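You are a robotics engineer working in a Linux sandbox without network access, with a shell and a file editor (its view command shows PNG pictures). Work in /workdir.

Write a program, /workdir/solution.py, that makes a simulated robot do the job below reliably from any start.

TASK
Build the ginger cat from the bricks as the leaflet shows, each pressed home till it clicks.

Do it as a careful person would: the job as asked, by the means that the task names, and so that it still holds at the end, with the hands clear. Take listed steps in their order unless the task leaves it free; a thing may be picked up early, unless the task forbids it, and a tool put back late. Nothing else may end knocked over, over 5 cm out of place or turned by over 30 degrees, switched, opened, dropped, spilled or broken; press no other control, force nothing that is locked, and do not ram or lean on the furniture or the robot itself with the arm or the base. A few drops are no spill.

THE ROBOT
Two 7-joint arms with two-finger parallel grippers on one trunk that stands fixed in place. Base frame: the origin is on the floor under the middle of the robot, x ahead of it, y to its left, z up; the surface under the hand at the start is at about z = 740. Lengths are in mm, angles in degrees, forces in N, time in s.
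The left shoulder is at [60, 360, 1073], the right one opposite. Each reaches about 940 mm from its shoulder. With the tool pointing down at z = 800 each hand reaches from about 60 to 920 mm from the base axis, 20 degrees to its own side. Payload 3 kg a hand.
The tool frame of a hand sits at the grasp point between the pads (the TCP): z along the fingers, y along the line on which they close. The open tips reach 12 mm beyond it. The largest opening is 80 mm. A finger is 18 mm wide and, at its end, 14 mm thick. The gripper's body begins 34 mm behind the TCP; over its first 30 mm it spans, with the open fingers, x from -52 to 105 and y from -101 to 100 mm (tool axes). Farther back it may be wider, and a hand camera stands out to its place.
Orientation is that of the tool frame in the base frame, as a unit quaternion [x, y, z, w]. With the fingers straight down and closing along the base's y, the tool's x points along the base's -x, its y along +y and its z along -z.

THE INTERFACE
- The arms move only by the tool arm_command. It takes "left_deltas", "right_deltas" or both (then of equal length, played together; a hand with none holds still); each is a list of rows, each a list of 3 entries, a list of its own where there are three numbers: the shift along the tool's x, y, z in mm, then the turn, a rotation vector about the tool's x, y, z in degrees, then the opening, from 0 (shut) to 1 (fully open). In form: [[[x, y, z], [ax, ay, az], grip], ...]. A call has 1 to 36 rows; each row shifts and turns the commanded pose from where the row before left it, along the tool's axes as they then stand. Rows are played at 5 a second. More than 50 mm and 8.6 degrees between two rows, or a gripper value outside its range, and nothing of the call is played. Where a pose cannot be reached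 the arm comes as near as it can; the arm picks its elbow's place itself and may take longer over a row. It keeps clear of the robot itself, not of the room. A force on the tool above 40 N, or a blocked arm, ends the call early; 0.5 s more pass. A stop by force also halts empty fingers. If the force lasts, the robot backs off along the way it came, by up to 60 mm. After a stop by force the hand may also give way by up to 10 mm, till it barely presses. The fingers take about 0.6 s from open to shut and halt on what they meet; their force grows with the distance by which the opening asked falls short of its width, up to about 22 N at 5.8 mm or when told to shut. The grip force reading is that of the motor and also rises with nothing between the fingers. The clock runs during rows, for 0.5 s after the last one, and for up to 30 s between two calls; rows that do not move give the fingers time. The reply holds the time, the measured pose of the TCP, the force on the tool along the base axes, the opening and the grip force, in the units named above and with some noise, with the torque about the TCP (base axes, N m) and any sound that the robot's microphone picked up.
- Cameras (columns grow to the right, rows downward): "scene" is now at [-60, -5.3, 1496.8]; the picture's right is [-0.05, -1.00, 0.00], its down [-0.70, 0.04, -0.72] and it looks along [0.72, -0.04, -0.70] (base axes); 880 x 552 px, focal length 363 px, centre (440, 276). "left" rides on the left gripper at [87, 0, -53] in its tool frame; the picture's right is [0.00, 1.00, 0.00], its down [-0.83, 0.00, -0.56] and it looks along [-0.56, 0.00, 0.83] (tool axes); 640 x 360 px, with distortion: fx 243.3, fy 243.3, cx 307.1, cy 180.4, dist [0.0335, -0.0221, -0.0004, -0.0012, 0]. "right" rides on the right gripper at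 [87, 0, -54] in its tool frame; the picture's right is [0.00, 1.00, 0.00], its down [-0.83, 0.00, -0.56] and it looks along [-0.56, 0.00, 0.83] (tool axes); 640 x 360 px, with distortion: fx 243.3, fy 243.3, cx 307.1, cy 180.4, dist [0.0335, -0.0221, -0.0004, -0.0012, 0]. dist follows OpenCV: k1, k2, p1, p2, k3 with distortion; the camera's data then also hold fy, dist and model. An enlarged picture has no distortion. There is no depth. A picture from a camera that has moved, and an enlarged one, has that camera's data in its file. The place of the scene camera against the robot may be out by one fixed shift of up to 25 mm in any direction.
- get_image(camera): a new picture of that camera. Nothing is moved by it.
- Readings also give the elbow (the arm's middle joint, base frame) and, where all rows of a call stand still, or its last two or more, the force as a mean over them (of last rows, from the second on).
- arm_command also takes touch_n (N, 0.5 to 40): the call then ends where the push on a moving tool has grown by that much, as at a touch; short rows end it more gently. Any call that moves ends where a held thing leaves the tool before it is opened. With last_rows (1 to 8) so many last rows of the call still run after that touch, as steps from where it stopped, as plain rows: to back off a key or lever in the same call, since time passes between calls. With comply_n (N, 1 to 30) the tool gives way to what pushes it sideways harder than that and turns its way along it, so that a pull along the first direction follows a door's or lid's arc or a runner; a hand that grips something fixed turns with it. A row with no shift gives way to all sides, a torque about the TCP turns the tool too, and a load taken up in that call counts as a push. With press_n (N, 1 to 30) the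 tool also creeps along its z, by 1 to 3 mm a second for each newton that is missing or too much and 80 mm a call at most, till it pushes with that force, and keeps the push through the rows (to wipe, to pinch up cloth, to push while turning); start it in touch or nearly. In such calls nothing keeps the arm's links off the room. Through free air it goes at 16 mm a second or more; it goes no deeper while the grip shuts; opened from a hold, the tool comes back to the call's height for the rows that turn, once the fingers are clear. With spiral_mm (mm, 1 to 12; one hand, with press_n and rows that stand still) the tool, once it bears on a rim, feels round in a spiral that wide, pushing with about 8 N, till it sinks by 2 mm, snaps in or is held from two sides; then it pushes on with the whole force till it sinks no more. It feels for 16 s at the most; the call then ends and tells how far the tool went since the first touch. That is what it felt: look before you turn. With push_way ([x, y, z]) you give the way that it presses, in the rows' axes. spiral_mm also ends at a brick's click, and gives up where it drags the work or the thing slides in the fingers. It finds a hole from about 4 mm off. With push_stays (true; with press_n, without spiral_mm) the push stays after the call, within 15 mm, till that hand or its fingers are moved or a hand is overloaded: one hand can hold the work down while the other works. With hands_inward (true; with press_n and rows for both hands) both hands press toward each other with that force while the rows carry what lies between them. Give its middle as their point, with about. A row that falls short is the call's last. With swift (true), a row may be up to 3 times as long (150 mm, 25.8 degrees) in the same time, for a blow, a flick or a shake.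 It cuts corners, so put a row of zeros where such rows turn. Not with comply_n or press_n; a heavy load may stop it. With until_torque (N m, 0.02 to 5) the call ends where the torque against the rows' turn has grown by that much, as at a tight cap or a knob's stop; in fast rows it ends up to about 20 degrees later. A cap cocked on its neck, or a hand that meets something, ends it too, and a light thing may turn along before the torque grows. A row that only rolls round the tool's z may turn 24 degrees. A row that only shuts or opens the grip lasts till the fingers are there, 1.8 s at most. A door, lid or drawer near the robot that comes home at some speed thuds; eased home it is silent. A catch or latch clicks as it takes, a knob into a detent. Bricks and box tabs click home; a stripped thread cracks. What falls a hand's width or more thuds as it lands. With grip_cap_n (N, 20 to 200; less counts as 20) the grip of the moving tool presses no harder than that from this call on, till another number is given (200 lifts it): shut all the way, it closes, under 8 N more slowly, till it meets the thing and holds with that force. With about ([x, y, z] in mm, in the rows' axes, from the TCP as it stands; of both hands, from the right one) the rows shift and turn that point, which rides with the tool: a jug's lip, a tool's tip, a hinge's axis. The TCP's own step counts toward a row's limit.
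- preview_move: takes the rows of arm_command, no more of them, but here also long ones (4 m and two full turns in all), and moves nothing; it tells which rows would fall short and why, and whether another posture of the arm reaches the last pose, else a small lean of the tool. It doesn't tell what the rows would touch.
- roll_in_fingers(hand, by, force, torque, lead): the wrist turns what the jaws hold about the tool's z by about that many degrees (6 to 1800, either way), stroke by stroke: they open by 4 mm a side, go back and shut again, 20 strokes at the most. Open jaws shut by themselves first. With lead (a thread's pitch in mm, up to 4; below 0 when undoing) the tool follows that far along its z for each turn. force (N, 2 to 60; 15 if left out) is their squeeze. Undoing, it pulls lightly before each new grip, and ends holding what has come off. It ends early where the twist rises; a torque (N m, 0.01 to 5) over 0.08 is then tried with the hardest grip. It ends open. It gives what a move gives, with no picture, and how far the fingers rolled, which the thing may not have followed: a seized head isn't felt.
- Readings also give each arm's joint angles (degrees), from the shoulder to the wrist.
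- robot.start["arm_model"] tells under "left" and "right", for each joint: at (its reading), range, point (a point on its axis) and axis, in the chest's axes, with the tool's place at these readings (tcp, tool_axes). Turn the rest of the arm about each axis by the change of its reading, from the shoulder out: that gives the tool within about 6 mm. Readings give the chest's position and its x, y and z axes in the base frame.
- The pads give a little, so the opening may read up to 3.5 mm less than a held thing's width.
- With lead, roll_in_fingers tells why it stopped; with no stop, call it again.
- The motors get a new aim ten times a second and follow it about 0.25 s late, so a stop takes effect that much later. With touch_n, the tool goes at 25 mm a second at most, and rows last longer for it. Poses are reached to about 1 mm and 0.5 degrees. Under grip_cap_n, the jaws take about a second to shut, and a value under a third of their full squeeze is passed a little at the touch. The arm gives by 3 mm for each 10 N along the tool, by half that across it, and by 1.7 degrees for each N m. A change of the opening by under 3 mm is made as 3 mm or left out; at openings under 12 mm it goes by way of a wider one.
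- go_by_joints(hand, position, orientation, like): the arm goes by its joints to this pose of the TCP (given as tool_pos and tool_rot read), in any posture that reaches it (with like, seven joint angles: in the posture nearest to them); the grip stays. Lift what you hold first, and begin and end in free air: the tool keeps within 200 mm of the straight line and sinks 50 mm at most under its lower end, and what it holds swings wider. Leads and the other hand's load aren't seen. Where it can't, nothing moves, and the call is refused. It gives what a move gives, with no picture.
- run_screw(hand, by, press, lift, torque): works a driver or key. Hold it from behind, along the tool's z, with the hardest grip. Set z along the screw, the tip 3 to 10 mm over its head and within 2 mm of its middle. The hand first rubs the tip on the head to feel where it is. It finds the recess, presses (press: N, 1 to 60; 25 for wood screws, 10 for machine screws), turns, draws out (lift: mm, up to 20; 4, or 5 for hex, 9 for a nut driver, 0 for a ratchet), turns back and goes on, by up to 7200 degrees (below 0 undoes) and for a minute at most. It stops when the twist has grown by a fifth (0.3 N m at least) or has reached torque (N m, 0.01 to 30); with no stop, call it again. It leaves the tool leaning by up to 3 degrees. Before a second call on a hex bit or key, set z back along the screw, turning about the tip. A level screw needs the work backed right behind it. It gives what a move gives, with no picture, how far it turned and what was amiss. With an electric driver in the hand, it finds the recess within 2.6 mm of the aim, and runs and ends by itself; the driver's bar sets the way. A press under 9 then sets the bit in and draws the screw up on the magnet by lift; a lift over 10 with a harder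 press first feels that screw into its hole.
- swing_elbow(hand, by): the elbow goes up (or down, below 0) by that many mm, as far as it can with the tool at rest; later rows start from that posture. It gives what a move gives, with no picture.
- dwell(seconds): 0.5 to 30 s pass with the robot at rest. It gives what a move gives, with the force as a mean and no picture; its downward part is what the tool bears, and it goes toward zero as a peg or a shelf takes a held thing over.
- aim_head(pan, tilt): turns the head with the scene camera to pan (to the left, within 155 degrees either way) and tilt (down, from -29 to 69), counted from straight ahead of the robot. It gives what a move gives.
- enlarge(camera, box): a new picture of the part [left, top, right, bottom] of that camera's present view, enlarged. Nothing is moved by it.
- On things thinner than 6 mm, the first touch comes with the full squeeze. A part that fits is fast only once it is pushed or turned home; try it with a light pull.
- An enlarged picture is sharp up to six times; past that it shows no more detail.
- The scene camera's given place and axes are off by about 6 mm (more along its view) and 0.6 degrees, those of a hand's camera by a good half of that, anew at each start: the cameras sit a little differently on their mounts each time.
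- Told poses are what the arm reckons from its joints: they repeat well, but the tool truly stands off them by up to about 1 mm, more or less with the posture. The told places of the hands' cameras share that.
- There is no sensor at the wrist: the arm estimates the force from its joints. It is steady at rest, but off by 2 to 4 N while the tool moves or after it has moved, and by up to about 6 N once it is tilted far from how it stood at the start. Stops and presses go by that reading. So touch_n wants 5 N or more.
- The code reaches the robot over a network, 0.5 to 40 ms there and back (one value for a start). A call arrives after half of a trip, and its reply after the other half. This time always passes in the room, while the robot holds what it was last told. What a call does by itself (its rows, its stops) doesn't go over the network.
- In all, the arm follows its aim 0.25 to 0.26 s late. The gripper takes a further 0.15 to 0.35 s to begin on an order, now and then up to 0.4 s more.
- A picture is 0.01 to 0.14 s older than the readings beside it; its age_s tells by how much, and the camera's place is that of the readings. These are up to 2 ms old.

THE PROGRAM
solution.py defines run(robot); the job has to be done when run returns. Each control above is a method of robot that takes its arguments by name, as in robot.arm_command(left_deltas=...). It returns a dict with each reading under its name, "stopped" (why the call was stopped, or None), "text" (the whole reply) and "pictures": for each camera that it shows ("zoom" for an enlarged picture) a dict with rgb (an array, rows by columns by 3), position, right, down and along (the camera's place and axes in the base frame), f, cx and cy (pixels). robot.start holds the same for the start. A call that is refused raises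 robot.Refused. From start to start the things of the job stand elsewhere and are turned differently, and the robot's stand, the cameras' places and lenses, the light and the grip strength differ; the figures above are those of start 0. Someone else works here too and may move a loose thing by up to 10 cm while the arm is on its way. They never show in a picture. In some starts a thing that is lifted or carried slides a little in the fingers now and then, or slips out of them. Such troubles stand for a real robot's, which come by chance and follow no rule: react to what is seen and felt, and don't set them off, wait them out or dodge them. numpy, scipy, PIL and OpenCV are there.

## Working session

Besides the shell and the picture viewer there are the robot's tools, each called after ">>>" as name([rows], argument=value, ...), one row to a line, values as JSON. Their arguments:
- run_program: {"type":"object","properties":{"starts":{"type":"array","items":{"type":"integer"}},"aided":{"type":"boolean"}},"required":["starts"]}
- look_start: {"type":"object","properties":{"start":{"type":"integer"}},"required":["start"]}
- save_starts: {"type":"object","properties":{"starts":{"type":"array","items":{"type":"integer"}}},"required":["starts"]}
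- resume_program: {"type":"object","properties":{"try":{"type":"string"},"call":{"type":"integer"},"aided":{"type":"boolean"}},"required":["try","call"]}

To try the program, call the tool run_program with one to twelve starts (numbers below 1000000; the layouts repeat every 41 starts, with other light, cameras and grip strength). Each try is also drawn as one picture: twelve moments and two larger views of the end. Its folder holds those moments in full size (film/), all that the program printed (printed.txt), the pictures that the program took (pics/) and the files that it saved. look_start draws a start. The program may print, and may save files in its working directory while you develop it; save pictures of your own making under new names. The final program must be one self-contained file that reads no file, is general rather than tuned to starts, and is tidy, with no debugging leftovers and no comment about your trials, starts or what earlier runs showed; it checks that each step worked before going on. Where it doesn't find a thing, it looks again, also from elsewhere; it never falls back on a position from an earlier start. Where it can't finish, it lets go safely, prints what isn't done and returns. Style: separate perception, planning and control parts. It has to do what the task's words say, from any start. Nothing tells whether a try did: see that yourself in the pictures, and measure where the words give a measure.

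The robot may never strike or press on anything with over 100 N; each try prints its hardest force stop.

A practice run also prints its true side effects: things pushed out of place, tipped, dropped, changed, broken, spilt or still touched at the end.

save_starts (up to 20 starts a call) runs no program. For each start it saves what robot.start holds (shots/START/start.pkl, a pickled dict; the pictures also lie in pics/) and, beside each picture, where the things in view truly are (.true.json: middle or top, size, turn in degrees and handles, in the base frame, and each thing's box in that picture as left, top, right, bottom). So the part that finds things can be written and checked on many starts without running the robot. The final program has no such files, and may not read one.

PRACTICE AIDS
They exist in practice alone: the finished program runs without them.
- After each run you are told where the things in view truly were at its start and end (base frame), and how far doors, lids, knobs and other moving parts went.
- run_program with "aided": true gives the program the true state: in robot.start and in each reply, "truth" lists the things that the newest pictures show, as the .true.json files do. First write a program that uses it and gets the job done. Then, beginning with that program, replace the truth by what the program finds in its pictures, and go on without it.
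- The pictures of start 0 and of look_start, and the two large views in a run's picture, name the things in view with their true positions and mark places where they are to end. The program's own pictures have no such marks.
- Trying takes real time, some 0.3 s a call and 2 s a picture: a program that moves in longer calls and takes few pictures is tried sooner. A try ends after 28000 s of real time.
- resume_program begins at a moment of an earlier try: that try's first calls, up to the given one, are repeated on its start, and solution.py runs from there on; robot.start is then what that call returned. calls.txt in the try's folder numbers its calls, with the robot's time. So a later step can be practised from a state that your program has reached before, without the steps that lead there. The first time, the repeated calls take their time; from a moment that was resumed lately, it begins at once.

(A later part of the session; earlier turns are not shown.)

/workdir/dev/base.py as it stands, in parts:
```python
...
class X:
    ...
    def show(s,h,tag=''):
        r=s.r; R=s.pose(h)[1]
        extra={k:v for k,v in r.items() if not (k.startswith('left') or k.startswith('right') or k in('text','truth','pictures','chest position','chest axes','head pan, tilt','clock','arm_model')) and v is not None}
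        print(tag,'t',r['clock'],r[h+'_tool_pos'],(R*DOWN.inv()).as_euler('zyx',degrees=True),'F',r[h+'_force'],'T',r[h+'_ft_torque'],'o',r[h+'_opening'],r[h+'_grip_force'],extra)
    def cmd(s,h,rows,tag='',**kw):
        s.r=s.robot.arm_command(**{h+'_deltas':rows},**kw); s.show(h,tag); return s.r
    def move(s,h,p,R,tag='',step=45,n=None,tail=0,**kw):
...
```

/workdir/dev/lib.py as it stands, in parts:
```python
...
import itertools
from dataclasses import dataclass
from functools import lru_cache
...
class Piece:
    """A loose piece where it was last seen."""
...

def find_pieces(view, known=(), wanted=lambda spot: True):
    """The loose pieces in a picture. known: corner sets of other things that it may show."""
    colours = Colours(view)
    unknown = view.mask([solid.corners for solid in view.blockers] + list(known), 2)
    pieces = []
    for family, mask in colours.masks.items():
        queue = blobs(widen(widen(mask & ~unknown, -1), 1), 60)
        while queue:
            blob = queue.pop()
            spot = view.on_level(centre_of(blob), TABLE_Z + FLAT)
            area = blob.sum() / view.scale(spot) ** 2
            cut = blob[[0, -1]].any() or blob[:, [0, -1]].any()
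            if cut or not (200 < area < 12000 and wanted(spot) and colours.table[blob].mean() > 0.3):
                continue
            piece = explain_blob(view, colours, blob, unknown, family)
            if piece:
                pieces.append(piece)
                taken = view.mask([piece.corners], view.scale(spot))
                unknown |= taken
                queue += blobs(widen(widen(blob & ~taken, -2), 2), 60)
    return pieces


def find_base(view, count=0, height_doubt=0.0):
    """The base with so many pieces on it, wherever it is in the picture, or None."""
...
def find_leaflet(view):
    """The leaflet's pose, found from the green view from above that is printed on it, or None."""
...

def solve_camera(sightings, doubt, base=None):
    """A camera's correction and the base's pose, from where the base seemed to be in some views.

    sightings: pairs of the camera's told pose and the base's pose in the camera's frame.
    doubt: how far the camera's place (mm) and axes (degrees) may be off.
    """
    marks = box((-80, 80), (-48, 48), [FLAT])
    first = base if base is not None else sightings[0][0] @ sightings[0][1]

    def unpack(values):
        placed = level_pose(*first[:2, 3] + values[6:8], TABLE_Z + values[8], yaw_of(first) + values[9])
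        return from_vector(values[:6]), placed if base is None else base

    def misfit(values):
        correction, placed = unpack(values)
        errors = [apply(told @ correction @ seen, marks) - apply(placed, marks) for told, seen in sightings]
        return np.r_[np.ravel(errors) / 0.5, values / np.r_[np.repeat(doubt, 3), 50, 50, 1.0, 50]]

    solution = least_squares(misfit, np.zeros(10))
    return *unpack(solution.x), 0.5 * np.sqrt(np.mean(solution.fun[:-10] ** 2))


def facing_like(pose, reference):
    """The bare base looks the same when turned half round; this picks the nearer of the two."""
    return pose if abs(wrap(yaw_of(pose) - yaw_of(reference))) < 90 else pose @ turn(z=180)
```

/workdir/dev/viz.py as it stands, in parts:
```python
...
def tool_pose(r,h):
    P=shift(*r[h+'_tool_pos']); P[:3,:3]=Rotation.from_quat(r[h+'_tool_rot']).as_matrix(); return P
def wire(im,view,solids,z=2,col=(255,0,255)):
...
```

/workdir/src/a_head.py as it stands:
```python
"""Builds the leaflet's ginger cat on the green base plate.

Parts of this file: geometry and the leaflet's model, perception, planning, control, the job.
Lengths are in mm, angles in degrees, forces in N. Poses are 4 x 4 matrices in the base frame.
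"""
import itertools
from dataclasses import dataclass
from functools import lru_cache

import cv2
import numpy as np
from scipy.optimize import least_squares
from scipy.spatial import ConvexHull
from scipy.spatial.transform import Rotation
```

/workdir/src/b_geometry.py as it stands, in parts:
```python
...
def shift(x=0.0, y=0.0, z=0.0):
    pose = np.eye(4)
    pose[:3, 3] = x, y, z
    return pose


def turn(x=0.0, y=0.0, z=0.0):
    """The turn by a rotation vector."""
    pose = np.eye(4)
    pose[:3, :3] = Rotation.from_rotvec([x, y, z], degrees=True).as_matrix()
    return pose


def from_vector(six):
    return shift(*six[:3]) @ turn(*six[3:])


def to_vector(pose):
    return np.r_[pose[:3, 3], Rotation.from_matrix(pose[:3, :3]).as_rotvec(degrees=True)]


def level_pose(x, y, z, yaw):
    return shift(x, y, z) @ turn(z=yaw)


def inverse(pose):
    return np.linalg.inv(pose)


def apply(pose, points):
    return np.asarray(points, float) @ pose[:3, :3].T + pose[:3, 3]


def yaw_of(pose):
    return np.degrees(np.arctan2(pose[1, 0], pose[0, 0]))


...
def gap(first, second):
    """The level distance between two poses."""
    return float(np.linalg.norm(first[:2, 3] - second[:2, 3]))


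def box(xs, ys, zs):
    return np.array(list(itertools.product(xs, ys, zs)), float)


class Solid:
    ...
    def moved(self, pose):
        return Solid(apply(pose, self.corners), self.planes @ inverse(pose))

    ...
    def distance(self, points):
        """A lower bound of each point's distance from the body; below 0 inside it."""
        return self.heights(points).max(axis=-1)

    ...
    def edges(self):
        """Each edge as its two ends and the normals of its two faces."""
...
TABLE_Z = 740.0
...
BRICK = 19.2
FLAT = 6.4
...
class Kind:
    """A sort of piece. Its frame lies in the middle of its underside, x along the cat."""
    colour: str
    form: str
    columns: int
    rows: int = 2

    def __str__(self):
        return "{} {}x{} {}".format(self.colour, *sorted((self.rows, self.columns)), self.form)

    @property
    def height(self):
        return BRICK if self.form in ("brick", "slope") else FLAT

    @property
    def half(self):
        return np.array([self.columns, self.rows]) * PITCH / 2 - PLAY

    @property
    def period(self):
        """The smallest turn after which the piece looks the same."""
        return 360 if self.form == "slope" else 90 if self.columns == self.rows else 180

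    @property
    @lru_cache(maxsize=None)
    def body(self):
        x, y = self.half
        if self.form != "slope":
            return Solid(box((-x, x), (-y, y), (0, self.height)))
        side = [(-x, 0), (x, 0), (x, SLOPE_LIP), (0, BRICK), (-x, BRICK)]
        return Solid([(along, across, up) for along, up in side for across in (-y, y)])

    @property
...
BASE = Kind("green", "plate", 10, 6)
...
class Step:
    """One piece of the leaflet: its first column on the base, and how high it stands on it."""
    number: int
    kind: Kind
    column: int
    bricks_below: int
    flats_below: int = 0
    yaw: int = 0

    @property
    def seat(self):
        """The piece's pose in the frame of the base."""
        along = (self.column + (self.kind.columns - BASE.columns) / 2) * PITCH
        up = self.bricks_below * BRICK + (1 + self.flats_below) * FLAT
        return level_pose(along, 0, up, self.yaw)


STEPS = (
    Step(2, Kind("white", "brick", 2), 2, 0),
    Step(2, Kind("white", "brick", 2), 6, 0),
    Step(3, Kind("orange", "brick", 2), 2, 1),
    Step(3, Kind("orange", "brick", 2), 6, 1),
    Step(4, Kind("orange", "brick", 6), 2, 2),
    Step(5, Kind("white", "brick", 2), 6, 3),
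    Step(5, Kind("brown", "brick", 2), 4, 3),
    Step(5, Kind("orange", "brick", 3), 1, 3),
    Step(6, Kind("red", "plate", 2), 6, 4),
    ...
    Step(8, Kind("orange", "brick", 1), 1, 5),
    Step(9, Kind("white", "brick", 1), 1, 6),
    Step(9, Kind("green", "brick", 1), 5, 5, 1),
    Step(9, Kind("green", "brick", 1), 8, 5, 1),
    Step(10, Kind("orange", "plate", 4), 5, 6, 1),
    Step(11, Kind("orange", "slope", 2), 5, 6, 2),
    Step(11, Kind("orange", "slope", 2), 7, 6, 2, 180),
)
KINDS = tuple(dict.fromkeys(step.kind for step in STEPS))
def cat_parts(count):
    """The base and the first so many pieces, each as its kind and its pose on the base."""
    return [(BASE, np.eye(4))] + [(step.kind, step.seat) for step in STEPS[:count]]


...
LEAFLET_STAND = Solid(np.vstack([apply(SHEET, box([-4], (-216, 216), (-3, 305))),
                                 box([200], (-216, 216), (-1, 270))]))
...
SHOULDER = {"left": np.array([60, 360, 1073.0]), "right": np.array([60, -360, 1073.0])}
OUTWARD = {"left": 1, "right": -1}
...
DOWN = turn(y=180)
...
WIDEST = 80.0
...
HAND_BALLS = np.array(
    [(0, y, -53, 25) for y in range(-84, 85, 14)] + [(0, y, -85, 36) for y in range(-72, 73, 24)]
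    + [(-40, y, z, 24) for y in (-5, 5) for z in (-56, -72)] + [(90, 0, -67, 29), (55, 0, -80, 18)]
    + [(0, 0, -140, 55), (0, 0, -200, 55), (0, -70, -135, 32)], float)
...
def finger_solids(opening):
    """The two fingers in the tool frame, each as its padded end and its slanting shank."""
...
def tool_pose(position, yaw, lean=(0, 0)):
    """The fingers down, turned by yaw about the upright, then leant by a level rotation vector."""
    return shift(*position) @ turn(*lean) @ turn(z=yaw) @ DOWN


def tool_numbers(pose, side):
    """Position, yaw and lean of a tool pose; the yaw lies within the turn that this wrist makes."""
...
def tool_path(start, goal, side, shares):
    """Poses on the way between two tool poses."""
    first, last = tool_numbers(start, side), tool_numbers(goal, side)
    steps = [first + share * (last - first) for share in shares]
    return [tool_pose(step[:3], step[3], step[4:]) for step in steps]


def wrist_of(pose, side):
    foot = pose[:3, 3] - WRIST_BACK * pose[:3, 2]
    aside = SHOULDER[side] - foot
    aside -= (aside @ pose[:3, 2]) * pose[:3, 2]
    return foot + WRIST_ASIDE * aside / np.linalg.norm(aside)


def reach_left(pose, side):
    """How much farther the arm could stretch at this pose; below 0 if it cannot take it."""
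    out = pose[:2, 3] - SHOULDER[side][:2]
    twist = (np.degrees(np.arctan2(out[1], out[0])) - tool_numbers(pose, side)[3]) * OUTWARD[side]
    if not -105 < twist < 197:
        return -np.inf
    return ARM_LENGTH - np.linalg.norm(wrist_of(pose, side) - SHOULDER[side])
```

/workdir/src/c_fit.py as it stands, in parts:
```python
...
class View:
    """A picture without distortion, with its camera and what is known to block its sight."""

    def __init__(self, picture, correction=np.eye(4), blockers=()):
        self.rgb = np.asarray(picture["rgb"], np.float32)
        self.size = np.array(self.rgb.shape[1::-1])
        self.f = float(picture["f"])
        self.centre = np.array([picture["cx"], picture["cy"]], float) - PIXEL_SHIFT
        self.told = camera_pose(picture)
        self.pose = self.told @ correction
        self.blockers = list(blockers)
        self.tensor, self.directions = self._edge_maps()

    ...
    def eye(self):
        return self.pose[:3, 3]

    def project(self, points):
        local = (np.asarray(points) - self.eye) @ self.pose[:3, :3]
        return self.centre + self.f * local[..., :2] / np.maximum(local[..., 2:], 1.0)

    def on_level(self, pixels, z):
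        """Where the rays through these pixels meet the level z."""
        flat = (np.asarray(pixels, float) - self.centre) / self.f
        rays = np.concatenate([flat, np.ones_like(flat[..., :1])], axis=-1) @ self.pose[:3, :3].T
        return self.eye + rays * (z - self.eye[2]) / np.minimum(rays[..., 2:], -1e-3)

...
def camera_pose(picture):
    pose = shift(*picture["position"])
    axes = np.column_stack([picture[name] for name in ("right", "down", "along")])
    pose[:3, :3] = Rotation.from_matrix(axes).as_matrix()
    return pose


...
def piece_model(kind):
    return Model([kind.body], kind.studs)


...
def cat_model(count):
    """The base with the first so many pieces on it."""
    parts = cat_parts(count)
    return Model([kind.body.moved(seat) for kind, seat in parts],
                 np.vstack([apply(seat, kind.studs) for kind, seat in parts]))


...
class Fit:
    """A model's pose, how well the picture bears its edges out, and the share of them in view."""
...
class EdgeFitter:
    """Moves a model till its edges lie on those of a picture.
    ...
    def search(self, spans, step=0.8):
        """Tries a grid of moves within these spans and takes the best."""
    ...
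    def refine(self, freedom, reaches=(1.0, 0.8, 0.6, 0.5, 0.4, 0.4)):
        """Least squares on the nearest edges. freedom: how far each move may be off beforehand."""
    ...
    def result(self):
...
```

```bash
cd /workdir; python3 - <<'E'
p='src/b_geometry.py'; s=open(p).read()
s=s.replace('''    flats_below: int = 0
    yaw: int = 0
''','''    flats_below: int = 0
    yaw: int = 0
    grip_at: float = 0.0
    beside: int = 0
''')
s=s.replace('''    """One piece of the leaflet: its first column on the base, and how high it stands on it."""''','''    """One piece of the leaflet: its first column on the base, and how high it stands on it.

    grip_at: where along it the fingers take it, over the studs that it goes on and off its neighbour.
    beside: on which side along the cat it has a neighbour by then.
    """''')
s=s.replace('Step(5, Kind("brown", "brick", 2), 4, 3)','Step(5, Kind("brown", "brick", 2), 4, 3, beside=1)')
s=s.replace('Step(5, Kind("orange", "brick", 3), 1, 3)','Step(5, Kind("orange", "brick", 3), 1, 3, grip_at=8, beside=1)')
s=s.replace('''    Step(9, Kind("white", "brick", 1), 1, 6),
    Step(9, Kind("green", "brick", 1), 5, 5, 1),
    Step(9, Kind("green", "brick", 1), 8, 5, 1),
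''','''    Step(9, Kind("green", "brick", 1), 5, 5, 1, grip_at=-3.5, beside=1),
    Step(9, Kind("green", "brick", 1), 8, 5, 1, grip_at=3.5, beside=-1),
    Step(9, Kind("white", "brick", 1), 1, 6),
''')
s=s.replace('7, 6, 2, 180),','7, 6, 2, yaw=180, beside=-1),')
open(p,'w').write(s)

p='src/e_calib.py'; s=open(p).read()
old=s[s.index("def solve_camera"):s.index("def facing_like")]
s=s.replace(old,'''def solve_camera(sightings, doubt, base, base_doubt):
    """A camera's correction, the base's pose and the misfit, from where the base seemed to be.

    sightings: pairs of the camera's told pose and the base's pose in the camera's frame.
    doubt: how far the camera's place (mm) and axes (degrees) may be off.
    base, base_doubt: where the base is thought to be, and how far that may be off.
    """
    marks = box((-80, 80), (-48, 48), [FLAT])
    spreads = np.r_[np.repeat(doubt, 3), base_doubt, base_doubt, min(base_doubt, 1.0), base_doubt]

    def unpack(values):
        placed = level_pose(*base[:2, 3] + values[6:8], TABLE_Z + values[8], yaw_of(base) + values[9])
        return from_vector(values[:6]), placed

    def misfit(values):
        correction, placed = unpack(values)
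        errors = [apply(told @ correction @ seen, marks) - apply(placed, marks) for told, seen in sightings]
        return np.r_[np.ravel(errors) / 0.5, values / spreads]

    solution = least_squares(misfit, np.zeros(10))
    return *unpack(solution.x), 0.5 * np.sqrt(np.mean(solution.fun[:-10] ** 2))


''')
open(p,'w').write(s)
E
cat > src/f_sight.py <<'E'


# ======================================================================================
# Perception: what is known of the table, and the looks that keep it up to date
# ======================================================================================

class Trouble(Exception):
    """Something is not as expected; the table has to be looked at again."""


class Table:
    """The base with the pieces built so far, the loose pieces and the leaflet."""

    def __init__(self):
        self.base = None
        self.built = 0
        self.pieces = []
        self.leaflet = None

    def cat(self, count=None):
        parts = cat_parts(self.built if count is None else count)
        return [kind.bounds.moved(self.base @ seat) for kind, seat in parts]

    def fixtures(self, count=None):
        return self.cat(count) + ([] if self.leaflet is None else [LEAFLET_STAND.moved(self.leaflet)])

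    def obstacles(self, without=None, count=None):
        return self.fixtures(count) + [piece.bounds for piece in self.pieces if piece is not without]

    def note(self, seen):
        """Takes in pieces that were just seen; they replace what was thought to lie there."""
        for piece in seen:
            self.pieces = [old for old in self.pieces if not piece.overlaps(old)] + [piece]


class Sight:
    """Takes pictures and reads the table's state from them."""

    def __init__(self, robot, arms, table):
        self.robot, self.arms, self.table = robot, arms, table
        self.first = robot.start["pictures"]
        self.corrections = {name: np.eye(4) for name in self.first}
        self.mounts = {side: inverse(arm.pose) @ camera_pose(self.first[side]) for side, arm in arms.items()}

    def pixels(self, name, points):
        """Where a camera's whole picture would show these points now."""
        first = self.first[name]
        told = self.arms[name].pose @ self.mounts[name] if name in self.arms else camera_pose(first)
        local = apply(inverse(told @ self.corrections[name]), points)
        return [first["cx"], first["cy"]] + first["f"] * local[:, :2] / np.maximum(local[:, 2:], 20)

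    def enlarge(self, name, pixels):
        """A view of the part of a camera's picture that holds these pixels."""
        size = np.array(self.first[name]["rgb"].shape[1::-1])
        low, high = pixels.min(axis=0).clip(0, size), pixels.max(axis=0).clip(0, size)
        span = size * max(np.max((high - low) / size), 1 / 5)
        corner = np.clip((low + high - span) / 2, 0, size - span)
        reply = self.robot.enlarge(camera=name, box=[int(round(edge)) for edge in (*corner, *corner + span)])
        view = View(reply["pictures"]["zoom"], self.corrections[name])
        if name in self.arms:
            view.tool = view.told @ inverse(self.mounts[name])
            view.blockers = [solid.moved(view.tool) for solid in finger_solids(self.arms[name].gap)]
        return view

    def look(self, name, pose, corners):
        return self.enlarge(name, self.pixels(name, apply(pose, corners)))

    def overview(self):
        ahead = box((520, 1080), (-420, 280), (TABLE_Z, TABLE_Z + 120))
        return self.look("scene", np.eye(4), ahead)

    def sight_base(self, name, margin, height_doubt):
        """The camera's told pose and the bare base as this camera sees it, for solve_camera."""
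        x, y = BASE.half + margin
        view = self.look(name, self.table.base, box((-x, x), (-y, y), [0]))
        fit = find_base(view, 0, height_doubt)
        return fit and (view.told, inverse(view.pose) @ facing_like(fit.pose, self.table.base))

    def survey(self):
        """Finds the leaflet and all loose pieces with the scene camera; the arms are out of the way."""
        leaflet = find_leaflet(self.overview())
        if leaflet:
            self.table.leaflet = leaflet.pose
        pixels = self.pixels("scene", box((520, 1010), (-600, 450), [TABLE_Z]))
        low, high, size = pixels.min(axis=0), pixels.max(axis=0), np.array([205, 128])
        counts = np.ceil((high - low - size) / (size - (50, 35))).clip(min=0).astype(int) + 1
        self.table.pieces = []
        for corner in itertools.product(*map(np.linspace, low, high - size, counts)):
            self.read_pieces(self.enlarge("scene", np.array([corner, corner + size])))

    def read_pieces(self, view):
        seen = find_pieces(view, [solid.corners for solid in self.table.fixtures()])
        self.table.note(seen)
        return seen

    def look_at_piece(self, side, piece):
        """The piece as the hand's camera finds it now, near where it was, or None."""
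        view = self.look(side, shift(*piece.pose[:3, 3]), box(*[np.array([-1, 1]) * (piece.radius + 35)] * 2, [0]))
        self.table.pieces.remove(piece)
        alike = [seen for seen in self.read_pieces(view) if seen.kind == piece.kind]
        return min(alike, key=lambda seen: gap(seen.pose, piece.pose), default=None)

    def read_hold(self, view, kind, hold):
        """The pose of a held piece in the tool frame; between the pads it can only slide and swing."""
        fitter = EdgeFitter(view, piece_model(kind), view.tool @ hold)
        across = np.abs(hold[1, :3]) > 0.7
        fitter.search(np.r_[np.where(across, 1.6, 4.8), np.where(across, 6, 0)])
        fit = fitter.refine(np.r_[np.where(across, 1.0, 3.0), np.where(across, 3.0, 0.7)]).result()
        return Fit(inverse(view.tool) @ fit.pose, fit.support, fit.shown)

    def look_in_hand(self, side, kind, hold):
        view = self.look(side, self.arms[side].pose @ hold, kind.bounds.corners * 1.35 - [0, 0, 4])
        return self.read_hold(view, kind, hold)

    def look_at_seat(self, step, hold):
        """Finds the held piece and the cat under it in one picture. Gives the hold."""
        table, tool = self.table, self.arms["right"].pose
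        near = np.vstack([apply(tool @ hold, step.kind.bounds.corners),
                          apply(table.base @ step.seat, box((-24, 60), (-45, 45), [0]))])
        view = self.look("right", np.eye(4), near)
        fingers = view.blockers
        view.blockers = fingers + table.cat()
        held = self.read_hold(view, step.kind, hold)
        view.blockers = fingers + [step.kind.bounds.moved(view.tool @ held.pose)]
        cat = EdgeFitter(view, cat_model(table.built), table.base).search((5, 5, 0, 0, 0, 2))
        cat = cat.refine((9, 9, 1.0, 0.3, 0.3, 9)).result()
        if held.support < 0.45 or cat.support < 0.5:
            raise Trouble("the piece or the cat is not where it should be")
        table.base = cat.pose
        return held.pose
E
python3 - <<'E'
p='/workdir/src/d_detect.py'; s=open(p).read()
s=s.replace('''    @property
    def corners(self):
        return apply(self.pose, piece_model(self.kind).corners)
''','''    @property
    def corners(self):
        return apply(self.pose, piece_model(self.kind).corners)

    @property
    def bounds(self):
        return self.kind.bounds.moved(self.pose)

    @property
    def radius(self):
        return np.linalg.norm(self.kind.half)

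    def overlaps(self, other):
        return self.bounds.distance(other.bounds.corners.mean(axis=0)) < 3
''')
s=s.replace("def find_pieces(view, known=(), wanted=lambda spot: True):","def find_pieces(view, known):")
s=s.replace("200 < area < 12000 and wanted(spot) and","200 < area < 12000 and")
open(p,'w').write(s)
p='/workdir/src/c_fit.py'; s=open(p).read()
s=s.replace('''    def __init__(self, picture, correction=np.eye(4), blockers=()):''','''    def __init__(self, picture, correction):''')
s=s.replace('''        self.blockers = list(blockers)
''','''        self.tool = None
        self.blockers = []
''')
open(p,'w').write(s)
E
cat > src/g_plan.py <<'E'


# ======================================================================================
# Planning
# ======================================================================================

APPROACH = 70.0
PAD_MIDDLE = 3.3
LOW_TIPS, HIGH_TIPS = 1.2, 6.5


def edge_balls(solids, spacing, radius):
    """Balls along the edges of these bodies."""
    points = [np.linspace(start, end, int(np.linalg.norm(end - start) / spacing) + 2)
              for solid in solids for start, end, _, _ in solid.edges()]
    return np.insert(np.vstack(points), 3, radius, axis=1)


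@lru_cache(maxsize=None)
def hand_balls(opening):
    return np.vstack([edge_balls(finger_solids(opening), 5, 1.0), HAND_BALLS])


@lru_cache(maxsize=None)
def piece_balls(kind):
    return edge_balls([kind.bounds], 8, 0.0)


def moved_balls(pose, balls):
    return np.column_stack([apply(pose, balls[:, :3]), balls[:, 3]])


class Room:
    """Tells how far the robot keeps from a set of obstacles."""

    def __init__(self, solids):
        most = max(len(solid.planes) for solid in solids)
        self.planes = np.array([np.resize(solid.planes, (most, 4)) for solid in solids])

    def clearance(self, balls):
        heights = self.planes[..., :3] @ balls[:, :3].T + self.planes[..., 3:]
        return (heights.max(axis=1) - balls[:, 3]).min()

    def for_arm(self, side, tool, opening):
        """The clearance of fingers, gripper, wrist and forearm, also from the table top."""
        wrist = wrist_of(tool, side)
        forearm = [[*wrist + share * (SHOULDER[side] - wrist), 68] for share in (0, 0.1, 0.2, 0.3)]
        balls = np.vstack([moved_balls(tool, hand_balls(opening)), forearm])
        large = balls[balls[:, 3] > 5]
        return min(self.clearance(balls), (large[:, 2] - large[:, 3]).min() - TABLE_Z)

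    def for_approach(self, side, tool, opening):
        """The clearance on the way in along the fingers; below 0 also if that is out of reach."""
        if reach_left(tool, side) < 6:
            return -np.inf
        return min(self.for_arm(side, tool @ shift(z=-back), opening) for back in (0, 20, APPROACH))


@dataclass
class Grasp:
    """A way to take a piece. hold: the piece's pose in the tool frame."""
    side: str
    tool: np.ndarray
    hold: np.ndarray
    width: float
    opening: float = 0.0
    cost: float = 0.0


def hold_for(kind, quarter, slide, pitch=0):
    """The hold, and the width between the pads, for fingers that close on a standing piece."""
    tall = kind.height == BRICK and not (kind.form == "slope" and quarter % 2)
    angle = np.radians(abs(pitch))
    height = (HIGH_TIPS if tall and not pitch else LOW_TIPS) + 9.1 * (np.cos(angle) + np.sin(angle))
    tool = turn(z=90 * quarter) @ shift(slide, 0, height) @ DOWN @ turn(y=pitch) @ shift(z=-PAD_MIDDLE)
    return inverse(tool), 2 * kind.half[1 - quarter % 2]


def fitted(grasp, room):
    """The grasp with an opening that keeps clear of the neighbours, or None."""
    for spare, cost in ((12, 0), (6, 8)):
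        opening = round(grasp.width + spare)
        clearance = room.for_approach(grasp.side, grasp.tool, opening)
        if clearance > 0.5:
            return replace(grasp, opening=opening, cost=grasp.cost + cost + 2 * max(0, 4 - clearance))
    return None


def building_grasp(kind, pose, step, room):
    """The best grasp from which the right hand can set a piece on the cat, or None.

    The fingers close across the cat, with the camera on the side of its head.
    """
    quarter = 2 if step.yaw == 0 else 0
    hold, width = hold_for(kind, quarter, -step.grip_at)
    grasps = []
    for yaw in range(0, 360, kind.period):
        tool = pose @ turn(z=yaw) @ inverse(hold)
        cost = abs(tool_numbers(tool, "right")[3] - 60) / 40
        grasps.append(fitted(Grasp("right", tool, hold, width, cost=cost), room))
    return min(filter(None, grasps), key=lambda grasp: grasp.cost, default=None)


def any_grasps(piece, room):
    """All grasps of either hand on a piece, the plainest first."""
    grasps = []
    for side, quarter, pitch in itertools.product(SHOULDER, range(4), (0, -15, 15, -25, -33, -40)):
        room_along = piece.kind.half[quarter % 2]
        for slide in np.array([0, -0.4, 0.4]) * room_along:
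            hold, width = hold_for(piece.kind, quarter, slide, pitch)
            cost = 0.5 * abs(pitch) + 0.6 * abs(slide) + 0.1 * width
            if width + 12 <= WIDEST:
                grasps.append(fitted(Grasp(side, piece.pose @ inverse(hold), hold, width, cost=cost), room))
    return sorted(filter(None, grasps), key=lambda grasp: grasp.cost)


@dataclass
class Carry:
    """A piece is taken and set down where the right hand can take it for building."""
    piece: Piece
    grasp: Grasp
    goal: np.ndarray


class Planner:
    """Chooses grasps, free places and ways from what is known of the table."""

    def __init__(self, table):
        self.table = table
        self.spots = np.zeros((0, 2))

    def mark_out_spots(self):
        """Places to set pieces down: only between those where pieces lay, so surely on the table."""
        places = np.array([piece.pose[:2, 3] for piece in self.table.pieces])
        sides = ConvexHull(places).equations
        grid = np.array(list(itertools.product(*map(np.arange, places.min(axis=0), places.max(axis=0), (15, 15)))))
        self.spots = grid[np.all(grid @ sides[:, :2].T + sides[:, 2] < 0, axis=1)]

    def direct(self, piece, index):
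        room = Room(self.table.obstacles(piece, index))
        return building_grasp(piece.kind, piece.pose, STEPS[index], room)

    def free_spots(self, piece, room):
        """The spots with room round this piece, the near and roomy ones first."""
        points = np.insert(self.spots, 2, TABLE_Z + 3, axis=1)
        free = (room.planes[..., :3] @ points.T + room.planes[..., 3:]).max(axis=1).min(axis=0) - piece.radius
        cost = np.linalg.norm(self.spots - piece.pose[:2, 3], axis=1) - 8 * np.minimum(free, 35)
        reachable = np.linalg.norm(self.spots - SHOULDER["right"][:2], axis=1) < 770
        return [self.spots[i] for i in np.argsort(cost) if free[i] > 8 and reachable[i]]

    def carry(self, piece, index):
        """A way to bring a piece to where it can be taken for step index, or None."""
        room, later = (Room(self.table.obstacles(piece, count)) for count in (None, index))
        grasps = any_grasps(piece, room)[:6]
        for spot in self.free_spots(piece, room)[:60] if grasps else ():
            for change in (0, -30, 30, -60, 60, -90, 90, -120, 120, -150, 150, 180):
                goal = level_pose(*spot, TABLE_Z, yaw_of(piece.pose) + change)
                usable = (grasp for grasp in grasps
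                          if room.for_approach(grasp.side, goal @ inverse(grasp.hold), grasp.opening) > 3)
                grasp = next(usable, None)
                after = grasp and building_grasp(piece.kind, goal, STEPS[index], later)
                if after and after.cost < 5:
                    return Carry(piece, grasp, goal)
        return None

    def way(self, side, start, goal, opening, load=None):
        """Poses to pass on the way between two poses: up as far as needed, across, and down."""
        room = Room(self.table.obstacles())
        for height in np.arange(max(start[2, 3], goal[2, 3]), TABLE_Z + 330, 15):
            ends = [shift(z=height - pose[2, 3]) @ pose for pose in (start, goal)]
            poses = tool_path(*ends, side, np.linspace(0, 1, 25))
            clear = np.array([room.for_arm(side, pose, opening) for pose in poses])
            if load is not None:
                clear = np.minimum(clear, [room.clearance(moved_balls(pose, load)) for pose in poses])
            if clear.min() >= min(12, clear[0] - 1, clear[-1] - 1) and clear.min() > 3:
                return [*ends, goal]
        return [shift(z=TABLE_Z + 330 - pose[2, 3]) @ pose for pose in (start, goal)] + [goal]
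E
cat > src/h_control.py <<'E'


# ======================================================================================
# Control
# ======================================================================================

class Arm:
    """One arm: its readings, the pose that it was last told to take, and its moves."""

    def __init__(self, robot, side):
        self.robot, self.side = robot, side
        self.read(robot.start)
        self.aim = self.pose
        self.opening = min(self.gap, WIDEST)

    def read(self, reply):
        self.pose = shift(*reply[self.side + "_tool_pos"])
        self.pose[:3, :3] = Rotation.from_quat(reply[self.side + "_tool_rot"]).as_matrix()
        self.force = np.array(reply.get(self.side + "_mean force", reply[self.side + "_force"]))
        self.gap = reply[self.side + "_opening"]
        self.stopped = reply.get("stopped")
        self.heard = str(reply.get("heard") or "")

    def play(self, poses, **options):
        """Plays a row for each pose. False if the arm was stopped on the way."""
        for first in range(0, len(poses), 36):
            rows = []
            for pose in poses[first:first + 36]:
                change = to_vector(inverse(self.aim) @ pose)
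                rows.append([change[:3].tolist(), change[3:].tolist(), self.opening / WIDEST])
                self.aim = pose
            self.read(self.robot.arm_command(**{self.side + "_deltas": rows}, **options))
            if self.stopped:
                self.aim = self.pose
                return False
        return True

    def glide(self, goals, stride=40.0, **options):
        """Goes through these poses, each leg begun and ended gently."""
        poses, start = [], self.aim
        for goal in goals:
            change = tool_numbers(goal, self.side) - tool_numbers(start, self.side)
            count = max(np.linalg.norm(change[:3]) / stride, (abs(change[3]) + np.linalg.norm(change[4:])) / 8)
            if count > 1e-3:
                speeds = np.ones(int(np.ceil(count)) + 1)
                speeds[[0, -1]] = 0.5
                poses += tool_path(start, goal, self.side, np.cumsum(speeds) / speeds.sum())
            start = goal
        return self.play(poses + [start], **options)

    def settle(self, goal, within=0.25, tries=5):
        """Creeps to a pose in free air by its readings, against the joints' friction."""
        self.glide([goal], stride=5)
        for _ in range(tries):
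            error = to_vector(inverse(self.pose) @ goal)
            if np.linalg.norm(error[:2]) < within and abs(error[2]) < 2 * within and np.abs(error[3:]).max() < 0.35:
                break
            self.play([self.aim @ from_vector(0.8 * error)] * 2)

    def grip(self, opening):
        self.opening = opening
        self.play([self.aim] * 3)
E
cat > src/i_job.py <<'E'


# ======================================================================================
# The job
# ======================================================================================

TOUCH = 9.0


class Builder:
    """Carries out the leaflet's steps, and checks each of them."""

    def __init__(self, robot):
        self.table = Table()
        self.arms = {side: Arm(robot, side) for side in SHOULDER}
        self.sight = Sight(robot, self.arms, self.table)
        self.planner = Planner(self.table)

    # ---- moving about

    def travel(self, side, goal, kind=None, hold=None):
        arm = self.arms[side]
        load = None if kind is None else moved_balls(hold, piece_balls(kind))
        way = self.planner.way(side, arm.aim, goal, round(max(arm.opening, arm.gap)), load)
        if not arm.glide(way, stride=40 if kind is None else 30):
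            raise Trouble("the {} arm was stopped: {}".format(side, arm.stopped))

    def park(self, side):
        arm, rest = self.arms[side], tool_pose((470, 520 * OUTWARD[side], TABLE_Z + 260), 0)
        if gap(arm.aim, rest) < 5:
            return
        if self.table.base is None:
            arm.glide([rest])
        else:
            self.travel(side, rest)

    def use(self, side):
        """An arm, with the other one out of its way."""
        self.park("left" if side == "right" else "right")
        return self.arms[side]

    # ---- getting one's bearings

    def calibrate_hand(self, side, stands, base_doubt):
        """Finds a hand camera's true place by looking at the bare base from several stands."""
        self.use(side)
        sightings = []
        for offset, yaw, pitch in stands:
            self.travel(side, tool_pose(self.table.base[:3, 3] + offset, yaw) @ turn(y=pitch))
            sighting = self.sight.sight_base(side, 12 if sightings else 40, 10)
            if sighting:
                sightings.append(sighting)
                correction, base, misfit = solve_camera(sightings, (3.5, 0.4), self.table.base, base_doubt)
                if side == "right":
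                    self.table.base, self.sight.corrections[side] = base, correction
        if len(sightings) < 3 or misfit > 0.8:
            raise Trouble("the base was not seen alike from all stands")
        self.sight.corrections[side] = correction

    def get_bearings(self):
        table, sight = self.table, self.sight
        for side in self.arms:
            self.park(side)
        view = sight.overview()
        base, leaflet = find_base(view, 0, 30), find_leaflet(view)
        if not base or not leaflet:
            raise Trouble("the base or the leaflet is not in sight")
        rough = view.on_level(view.project(base.pose[:3, 3]), TABLE_Z)
        table.base = facing_like(level_pose(*rough, yaw_of(base.pose)), turn(z=-90))
        table.leaflet = shift(x=-25) @ leaflet.pose
        self.calibrate_hand("right", [((-60, 0, 130), 0, 0), ((-50, 0, 115), 0, 25), ((-50, 0, 115), -50, 0),
                                      ((-40, -20, 115), 90, 20), ((-50, -20, 115), 150, 0)], 50)
        self.calibrate_hand("left", [((-110, 110, 130), yaw, 0) for yaw in (0, -50, -110)], 1.5)
        self.park("left")
        sighting = sight.sight_base("scene", 60, 30)
        if not sighting:
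            raise Trouble("the scene camera does not see the base")
        sight.corrections["scene"] = solve_camera([sighting], (15, 0.6), table.base, 0.1)[0]
        sight.survey()
        self.planner.mark_out_spots()

    # ---- taking and setting down

    def come_over(self, piece, grasp):
        """Brings the hand over a piece, and gives the piece as it lies now."""
        arm = self.use(grasp.side)
        arm.opening = grasp.opening
        self.travel(grasp.side, grasp.tool @ shift(z=-APPROACH))
        seen = self.sight.look_at_piece(grasp.side, piece)
        if seen is None:
            raise Trouble("the {} is no longer there".format(piece.kind))
        return seen

    def take(self, piece, grasp):
        """Takes a piece that the hand is over, and gives its hold as measured."""
        arm = self.arms[grasp.side]
        arm.opening = grasp.opening
        self.travel(grasp.side, grasp.tool @ shift(z=-40))
        if not arm.glide([grasp.tool], stride=5, touch_n=TOUCH):
            arm.glide([grasp.tool @ shift(z=-APPROACH)])
            raise Trouble("the fingers met something by the {}".format(piece.kind))
        arm.settle(grasp.tool, within=0.5, tries=2)
        arm.grip(0)
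        if abs(arm.gap - grasp.width + 1) > 3:
            arm.grip(grasp.opening)
            arm.glide([grasp.tool @ shift(z=-APPROACH)])
            raise Trouble("the fingers missed the {}".format(piece.kind))
        self.table.pieces.remove(piece)
        arm.glide([shift(z=36) @ grasp.tool], stride=15)
        held = self.sight.look_in_hand(grasp.side, piece.kind, grasp.hold)
        if held.support < 0.45:
            raise Trouble("the {} is not in the fingers".format(piece.kind))
        return held.pose

    def set_down(self, side, kind, hold, goal, opening):
        arm = self.arms[side]
        self.travel(side, shift(z=36) @ goal @ inverse(hold), kind, hold)
        hold = self.sight.look_in_hand(side, kind, hold).pose
        arm.glide([shift(z=0.3) @ goal @ inverse(hold)], stride=5, touch_n=TOUCH)
        arm.grip(opening)
        self.table.note([Piece(kind, goal)])
        arm.glide([arm.aim @ shift(z=-APPROACH)], stride=20)

    def carry(self, piece, index):
        plan = self.planner.carry(piece, index)
        if plan is None:
            raise Trouble("no way to take the {}".format(piece.kind))
        piece = self.come_over(piece, plan.grasp)
        plan = self.planner.carry(piece, index)
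        if plan is None:
            raise Trouble("no way to take the {}".format(piece.kind))
        self.use(plan.grasp.side)
        hold = self.take(piece, plan.grasp)
        self.set_down(plan.grasp.side, piece.kind, hold, plan.goal, plan.grasp.opening)

    # ---- building

    def over_seat(self, step, hold, rise, aside=0.0):
        return self.table.base @ shift(-aside * step.beside, 0, rise) @ step.seat @ inverse(hold)

    def line_up(self, step, hold):
        arm = self.arms["right"]
        self.travel("right", self.over_seat(step, hold, 40, 3), step.kind, hold)
        hold = self.sight.look_at_seat(step, hold)
        if not arm.glide([self.over_seat(step, hold, rise, 2) for rise in (30, 9)], stride=5, touch_n=TOUCH):
            raise Trouble("the piece met something over its place")
        hold = self.sight.look_at_seat(step, hold)
        arm.settle(self.over_seat(step, hold, 5.5))
        return hold

    def press(self, step, hold):
        arm = self.arms["right"]
        start, depth, clicked = arm.aim, 0.0, False
        for deeper in (8.5, 11, 13.5, 16):
            depths = np.linspace(depth, deeper, int(deeper - depth) + 1)[1:]
            arm.play([shift(z=-down) @ start for down in (*depths, deeper, deeper)])
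            depth, clicked = deeper, "click" in arm.heard
            if clicked or arm.force[2] > 30:
                break
        arm.glide([shift(z=-5.8) @ start], stride=3)
        return clicked

    def add(self, piece, index):
        step, arm = STEPS[index], self.arms["right"]
        piece = self.come_over(piece, self.planner.direct(piece, index))
        grasp = self.planner.direct(piece, index)
        if grasp is None:
            return
        hold = self.line_up(step, self.take(piece, grasp))
        clicked = self.press(step, hold)
        arm.grip(grasp.width + 10)
        arm.glide([shift(z=45) @ arm.aim], stride=15)
        if not clicked:
            raise Trouble("no click")
        self.table.built += 1

    def advance(self):
        index = self.table.built
        pieces = [piece for piece in self.table.pieces if piece.kind == STEPS[index].kind]
        if not pieces:
            raise Trouble("no {} is in sight".format(STEPS[index].kind))
        ready = [piece for piece in pieces if self.planner.direct(piece, index)]
        if ready:
            self.add(min(ready, key=lambda piece: gap(piece.pose, self.table.base)), index)
        else:
            self.carry(min(pieces, key=lambda piece: piece.pose[0, 3]), index)

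    def build(self):
        self.get_bearings()
        while self.table.built < len(STEPS):
            self.advance()
        self.park("right")


def run(robot):
    Builder(robot).build()
E
sed -i 's/^from dataclasses import dataclass/from dataclasses import dataclass, replace/' src/a_head.py
cat > dev/tail.py <<'E'


# ---- development logging (not in the final program)
import time as _time, pickle as _pickle, traceback as _tb, os as _os
np.set_printoptions(precision=2, suppress=True, linewidth=220)
_LOG = []
_N = [0]
def log(*a):
    with open('log.txt', 'a') as f:
        print('[%d]' % _N[0], *a, file=f)
class _Spy:
    def __init__(s, robot):
        s._r = robot; s.start = robot.start; s.Refused = robot.Refused; s.last = robot.start
    def __getattr__(s, name):
        fn = getattr(s._r, name)
        def call(**kw):
            r = fn(**kw); _N[0] += 1; s.last = r
            if name == 'arm_command':
                h = 'left' if 'left_deltas' in kw else 'right'
                T = shift(*r[h + '_tool_pos']); T[:3, :3] = Rotation.from_quat(r[h + '_tool_rot']).as_matrix()
                log('   cmd', h[0], len(kw[h + '_deltas']), 't%.0f' % r['clock'], tool_numbers(T, h), 'F', r.get(h + '_mean force', r[h + '_force']), 'o', r[h + '_opening'], r[h + '_grip_force'],
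                    {k: v for k, v in kw.items() if 'deltas' not in k} or '', r.get('stopped') or '', r.get('heard') or '')
            return r
        return call
def _fmt(x):
    if isinstance(x, np.ndarray) and x.shape == (4, 4): return str(np.r_[x[:3, 3], yaw_of(x), x[2, :2] * 57.3])
    if isinstance(x, Piece): return '<%s %s %.2f>' % (x.kind, _fmt(x.pose), x.support)
    if isinstance(x, Fit): return '<fit %s sup %.2f shown %.2f>' % (_fmt(x.pose), x.support, x.shown)
    if isinstance(x, Step): return 'step%d %s' % (STEPS.index(x), x.kind)
    if isinstance(x, Grasp): return '<grasp %s %s open %s cost %.1f>' % (x.side, tool_numbers(x.tool, x.side), x.opening, x.cost)
    if isinstance(x, (list, tuple)): return '[' + ', '.join(map(_fmt, x)) + ']'
    if isinstance(x, View): return 'view'
    return str(x)
def _trace(cls, *names, result=False):
    for name in names:
        def make(fn, name):
            def w(self, *a, **k):
                if not result: log(name, *map(_fmt, a))
                r = fn(self, *a, **k)
                if result: log(' ', name, '->', _fmt(r))
                return r
            return w
        if hasattr(cls, name): setattr(cls, name, make(getattr(cls, name), name))
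_trace(Builder, 'add', 'carry', 'take', 'set_down', 'press', 'drag', 'recover', 'push_home')
_trace(Sight, 'look_at_piece', 'read_hold', result=True)
_seat = Sight.look_at_seat
def _look_at_seat(self, step, hold):
    b = self.table.base
    hold = _seat(self, step, hold)
    log('  seat: base moved', to_vector(inverse(b) @ self.table.base), 'base', _fmt(self.table.base), 'piece rel seat', to_vector(inverse(self.table.base @ step.seat) @ self.arms['right'].pose @ hold))
    return hold
Sight.look_at_seat = _look_at_seat
_solve = solve_camera
def solve_camera(*a):
    r = _solve(*a); log('  camera', len(a[0]), to_vector(r[0]), _fmt(r[1]), '%.2f' % r[2]); return r
_survey = Sight.survey
def _surv(self):
    _survey(self); log('survey', len(self.table.pieces), 'leaflet', _fmt(self.table.leaflet), '\n    ' + '\n    '.join(map(_fmt, self.table.pieces)))
Sight.survey = _surv
_enl = Sight.enlarge
def _enlarge(self, name, pixels):
    v = _enl(self, name, pixels)
    with open('views.pkl', 'ab') as f:
        _pickle.dump(dict(n=_N[0], name=name, corr=self.corrections[name], tool=v.tool, gap=self.arms[name].gap if name in self.arms else 0, base=self.table.base, built=self.table.built,
                          leaflet=self.table.leaflet, pieces=[(KINDS.index(p.kind), p.pose) for p in self.table.pieces]), f)
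    return v
Sight.enlarge = _enlarge
_Trouble_init = Trouble.__init__
def _ti(self, *a):
    _Trouble_init(self, *a); log('TROUBLE', *a)
Trouble.__init__ = _ti
_run = run
def run(robot):
    try:
        _run(_Spy(robot))
    except Exception as e:
        log(_tb.format_exc()); print('EXC', repr(e))
E
cat > dev/build.sh <<'E'
#!/bin/bash
cd /workdir; cat src/*.py > dev/lib.py
if [ "$1" = final ]; then cp dev/lib.py solution.py; else cat dev/lib.py dev/tail.py $1 > solution.py; fi
python3 -c "import sys; sys.path.insert(0,'/workdir'); import solution"
E
cat > dev/x1.py <<'E'

_press = Builder.press
def _p(self, step, hold):
    c = _press(self, step, hold)
    try: self.sight.look_at_seat(step, hold)
    except Trouble: pass
    return c
Builder.press = _p
E
dev/build.sh dev/x1.py
```

```text
(no output)
```

```bash
cd /workdir; sed -i 's/(0, -15, 15, -25, -33, -40)/(0, -15, 15, 25, 33, 40)/' src/g_plan.py; dev/build.sh dev/x1.py
```

```text
(no output)
```

>>> run_program(starts=[0])

```text
start 0: the program ran to its end; ended at 60 s after 28 calls; force stops 0; side effects: none; picture: runs/008_start0/film.png
truly, at the start (base frame, mm): green base plate middle [766.0, -110.0, 745.0], turned -93.0 degrees; white two-by-two brick middle [625.0, -206.0, 752.0], turned 93.0 degrees; white two-by-two brick middle [712.0, -402.0, 752.0], turned -93.0 degrees; orange two-by-two brick middle [605.0, -432.0, 752.0], turned -69.0 degrees; orange two-by-two brick middle [791.0, 29.0, 752.0], turned -58.0 degrees; orange two-by-six brick middle [792.0, -345.0, 752.0], turned 94.0 degrees; orange two-by-three brick middle [614.0, -19.0, 752.0], turned -99.0 degrees; brown two-by-two brick middle [755.0, -244.0, 752.0], turned -88.0 degrees; white two-by-two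 brick middle [663.0, -317.0, 752.0], turned 100.0 degrees; orange two-by-two building tile middle [616.0, -367.0, 743.0], turned 84.0 degrees; red two-by-two building plate middle [609.0, -265.0, 745.0], turned -78.0 degrees; brown one-by-two brick middle [575.0, -167.0, 752.0], turned -76.0 degrees; white two-by-four brick middle [719.0, 178.0, 752.0], turned -78.0 degrees; orange one-by-two brick middle [698.0, 24.0, 752.0], turned -101.0 degrees; orange two-by-two brick middle [795.0, 118.0, 752.0], turned 87.0 degrees; green one-by-two brick middle [606.0, 118.0, 752.0], turned -82.0 degrees
truly, at the end (base frame, mm): green base plate middle [766.0, -110.0, 745.0], turned -93.0 degrees; white two-by-two brick middle [652.0, -146.0, 752.0], turned 100.0 degrees; white two-by-two brick middle [712.0, -402.0, 752.0], turned -93.0 degrees; orange two-by-two brick middle [605.0, -432.0, 752.0], turned -69.0 degrees; orange two-by-two brick middle [791.0, 29.0, 752.0], turned -58.0 degrees; orange two-by-six brick middle [792.0, -345.0, 752.0], turned 94.0 degrees; orange two-by-three brick middle [614.0, -19.0, 752.0], turned -99.0 degrees; brown two-by-two brick middle [755.0, -244.0, 752.0], turned -88.0 degrees; white two-by-two brick middle [663.0, -317.0, 752.0], turned 100.0 degrees; orange two-by-two building tile middle [616.0, -367.0, 743.0], turned 84.0 degrees; red two-by-two building plate middle [609.0, -265.0, 745.0], turned -78.0 degrees; brown one-by-two brick middle [575.0, -167.0, 752.0], turned -76.0 degrees; white two-by-four brick middle [719.0, 178.0, 752.0], turned -78.0 degrees; orange one-by-two brick middle [698.0, 24.0, 752.0], turned -101.0 degrees; orange two-by-two brick middle [795.0, 118.0, 752.0], turned 87.0 degrees; green one-by-two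 brick middle [606.0, 118.0, 752.0], turned -82.0 degrees
EXC Trouble('the white 2x2 brick is no longer there')
```

```bash
cd /workdir; cat runs/008_start0/log.txt | cut -c1-230
```

```text
[1]    cmd l 10 t2 [ 469.9   520.6  1000.4    -0.11   -0.11    0.  ] F [2.2, -0.8, -1.3] o 80.1 0.1   
[2]    cmd r 11 t5 [ 469.6  -520.2   999.5    -0.11    0.      0.  ] F [1.5, 0.9, 1.3] o 80.1 0.0   
[4]    cmd r 19 t12 [ 686.4 -123.8  870.1    0.     0.     0. ] F [-0.5, 0.4, 1.0] o 80.1 0.1   
[5]   camera 1 [-0.08 -4.56  6.53  0.1  -0.23 -0.16] [ 767.24 -107.1   740.65  -92.46    0.      0.  ] 0.07
[6]    cmd r 8 t14 [ 716.8  -107.    855.1     0.      0.12   24.96] F [1.1, -0.3, 0.7] o 80.1 0.1   
[7]   camera 2 [ 0.01 -4.7   7.78  0.   -0.38 -0.03] [ 768.3  -107.73  739.84  -92.67    0.      0.  ] 0.08
[8]    cmd r 14 t18 [ 717.7  -107.6   855.1   -49.8     0.16   -0.2 ] F [-0.4, -0.4, 0.7] o 80.1 0.0   
[9]   camera 3 [-1.85 -5.87  7.19 -0.02 -0.44  0.1 ] [ 767.09 -110.03  740.01  -92.81    0.      0.  ] 0.16
[10]    cmd r 24 t24 [ 726.5  -130.2   855.3    90.25  -19.87   -0.21] F [-0.7, 0.4, 1.0] o 80.1 0.0   
[11]   camera 4 [-2.33 -6.06  7.33  0.02 -0.39  0.04] [ 766.74 -110.17  739.74  -92.75    0.      0.  ] 0.16
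[12]    cmd r 14 t27 [ 716.6  -130.4   854.7   149.87   -0.06   -0.22] F [0.0, 0.4, 0.2] o 80.1 0.2   
[13]   camera 5 [-2.09 -6.    7.07  0.02 -0.43  0.12] [ 766.73 -110.12  739.99  -92.84    0.      0.  ] 0.17
[14]    cmd r 26 t34 [ 469.8  -521.    999.8    -0.23    0.23   -0.23] F [0.0, -0.4, 0.3] o 80.1 0.0   
[15]    cmd l 21 t38 [655.5   -0.4  869.3   -0.11   0.     0.11] F [0.5, 1.1, -1.3] o 80.1 0.0   
[16]   camera 1 [-1.03  1.39 -3.72 -0.21  0.03  0.09] [ 766.9  -109.93  739.69  -93.02    0.      0.  ] 0.04
[17]    cmd l 9 t41 [656.    -0.3  869.5  -50.05   0.16  -0.2 ] F [0.0, -1.4, -0.3] o 80.1 0.1   
[18]   camera 2 [-2.04  0.44 -4.64 -0.2   0.19  0.02] [ 765.9  -110.2   739.67  -92.88    0.      0.  ] 0.06
[19]    cmd l 10 t44 [ 656.4    -0.9   870.   -110.11    0.23   -0.12] F [-0.6, -0.4, -0.4] o 80.1 0.1   
[20]   camera 3 [-2.17  0.83 -4.58 -0.16  0.2   0.04] [ 766.07 -110.35  739.64  -92.89    0.      0.  ] 0.09
[21]    cmd l 21 t49 [ 468.7   520.2  1000.1    -0.11   -0.23   -0.11] F [0.5, -0.1, -1.8] o 80.1 0.0   
[22]   camera 1 [ -9.39 -10.8  -21.11   0.1   -0.39   0.1 ] [ 766.73 -110.12  740.    -92.85    0.      0.  ] 0.03
[26] survey 20 leaflet [ 899.23 -114.83  740.     10.4    -0.     -0.  ] 
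    <orange 2x2 slope [769.67 309.29 740.    99.68   0.     0.  ] 0.75>
    <orange 2x4 plate [794.84 211.14 740.    98.08   0.    -0.  ] 0.80>
    <white 1x2 brick [624.09 245.7  740.    18.     0.     0.  ] 0.75>
    <orange 1x2 brick [698.09  23.85 740.   169.03  -0.     0.  ] 0.78>
    <orange 2x2 brick [795.3  118.46 740.    87.82   0.    -0.  ] 0.77>
    <orange 2x2 brick [791.81  29.36 740.    31.62  -0.     0.  ] 0.76>
    <orange 2x3 brick [613.86 -18.57 740.    80.6    0.    -0.  ] 0.82>
    <green 1x2 brick [605.94 118.26 740.     7.8    0.    -0.  ] 0.78>
    <green 1x2 brick [573.73 191.8  740.    17.74   0.    -0.  ] 0.80>
    <white 2x4 brick [718.13 178.43 740.   102.39   0.    -0.  ] 0.73>
    <brown 1x2 brick [ 575.94 -167.36  740.     14.34    0.      0.  ] 0.78>
    <orange 2x2 slope [ 918.9  -442.87  740.     87.62    0.      0.  ] 0.73>
    <brown 2x2 brick [ 755.78 -244.01  740.      2.2     0.      0.  ] 0.76>
    <orange 2x2 tile [ 617.75 -367.81  740.     -5.77   -0.      0.  ] 0.84>
    <red 2x2 plate [ 609.49 -265.5   740.     11.79   -0.      0.  ] 0.81>
    <orange 2x2 brick [ 606.28 -432.61  740.     20.53    0.     -0.  ] 0.81>
    <orange 2x6 brick [ 793.06 -344.67  740.     94.5     0.     -0.  ] 0.79>
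    <white 2x2 brick [ 713.26 -402.06  740.     87.26    0.     -0.  ] 0.70>
    <white 2x2 brick [ 625.76 -206.07  740.      3.08    0.     -0.  ] 0.73>
    <white 2x2 brick [ 663.92 -316.65  740.     10.21    0.      0.  ] 0.72>
[26] add <white 2x2 brick [ 625.76 -206.07  740.      3.08    0.     -0.  ] 0.73> 0
[27]    cmd r 20 t60 [ 625.3  -206.2   828.8    93.08   -0.08    0.08] F [0.2, 0.3, -0.1] o 44.1 0.0   
[28]   look_at_piece -> None
[28] TROUBLE the white 2x2 brick is no longer there
[28] Traceback (most recent call last):
  File "solution.py", line 1459, in run
    _run(_Spy(robot))
    ~~~~^^^^^^^^^^^^^
  File "solution.py", line 1384, in run
    Builder(robot).build()
    ~~~~~~~~~~~~~~~~~~~~^^
  File "solution.py", line 1379, in build
    self.advance()
    ~~~~~~~~~~~~^^
  File "solution.py", line 1372, in advance
    self.add(min(ready, key=lambda piece: gap(piece.pose, self.table.base)), index)
    ~~~~~~~~^^^^^^^^^^^^^^^^^^^^^^^^^^^^^^^^^^^^^^^^^^^^^^^^^^^^^^^^^^^^^^^^^^^^^^^
  File "solution.py", line 1423, in w
    r = fn(self, *a, **k)
  File "solution.py", line 1353, in add
    piece = self.come_over(piece, self.planner.direct(piece, index))
  File "solution.py", line 1279, in come_over
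    raise Trouble("the {} is no longer there".format(piece.kind))
<run_path>.Trouble: the white 2x2 brick is no longer there
```

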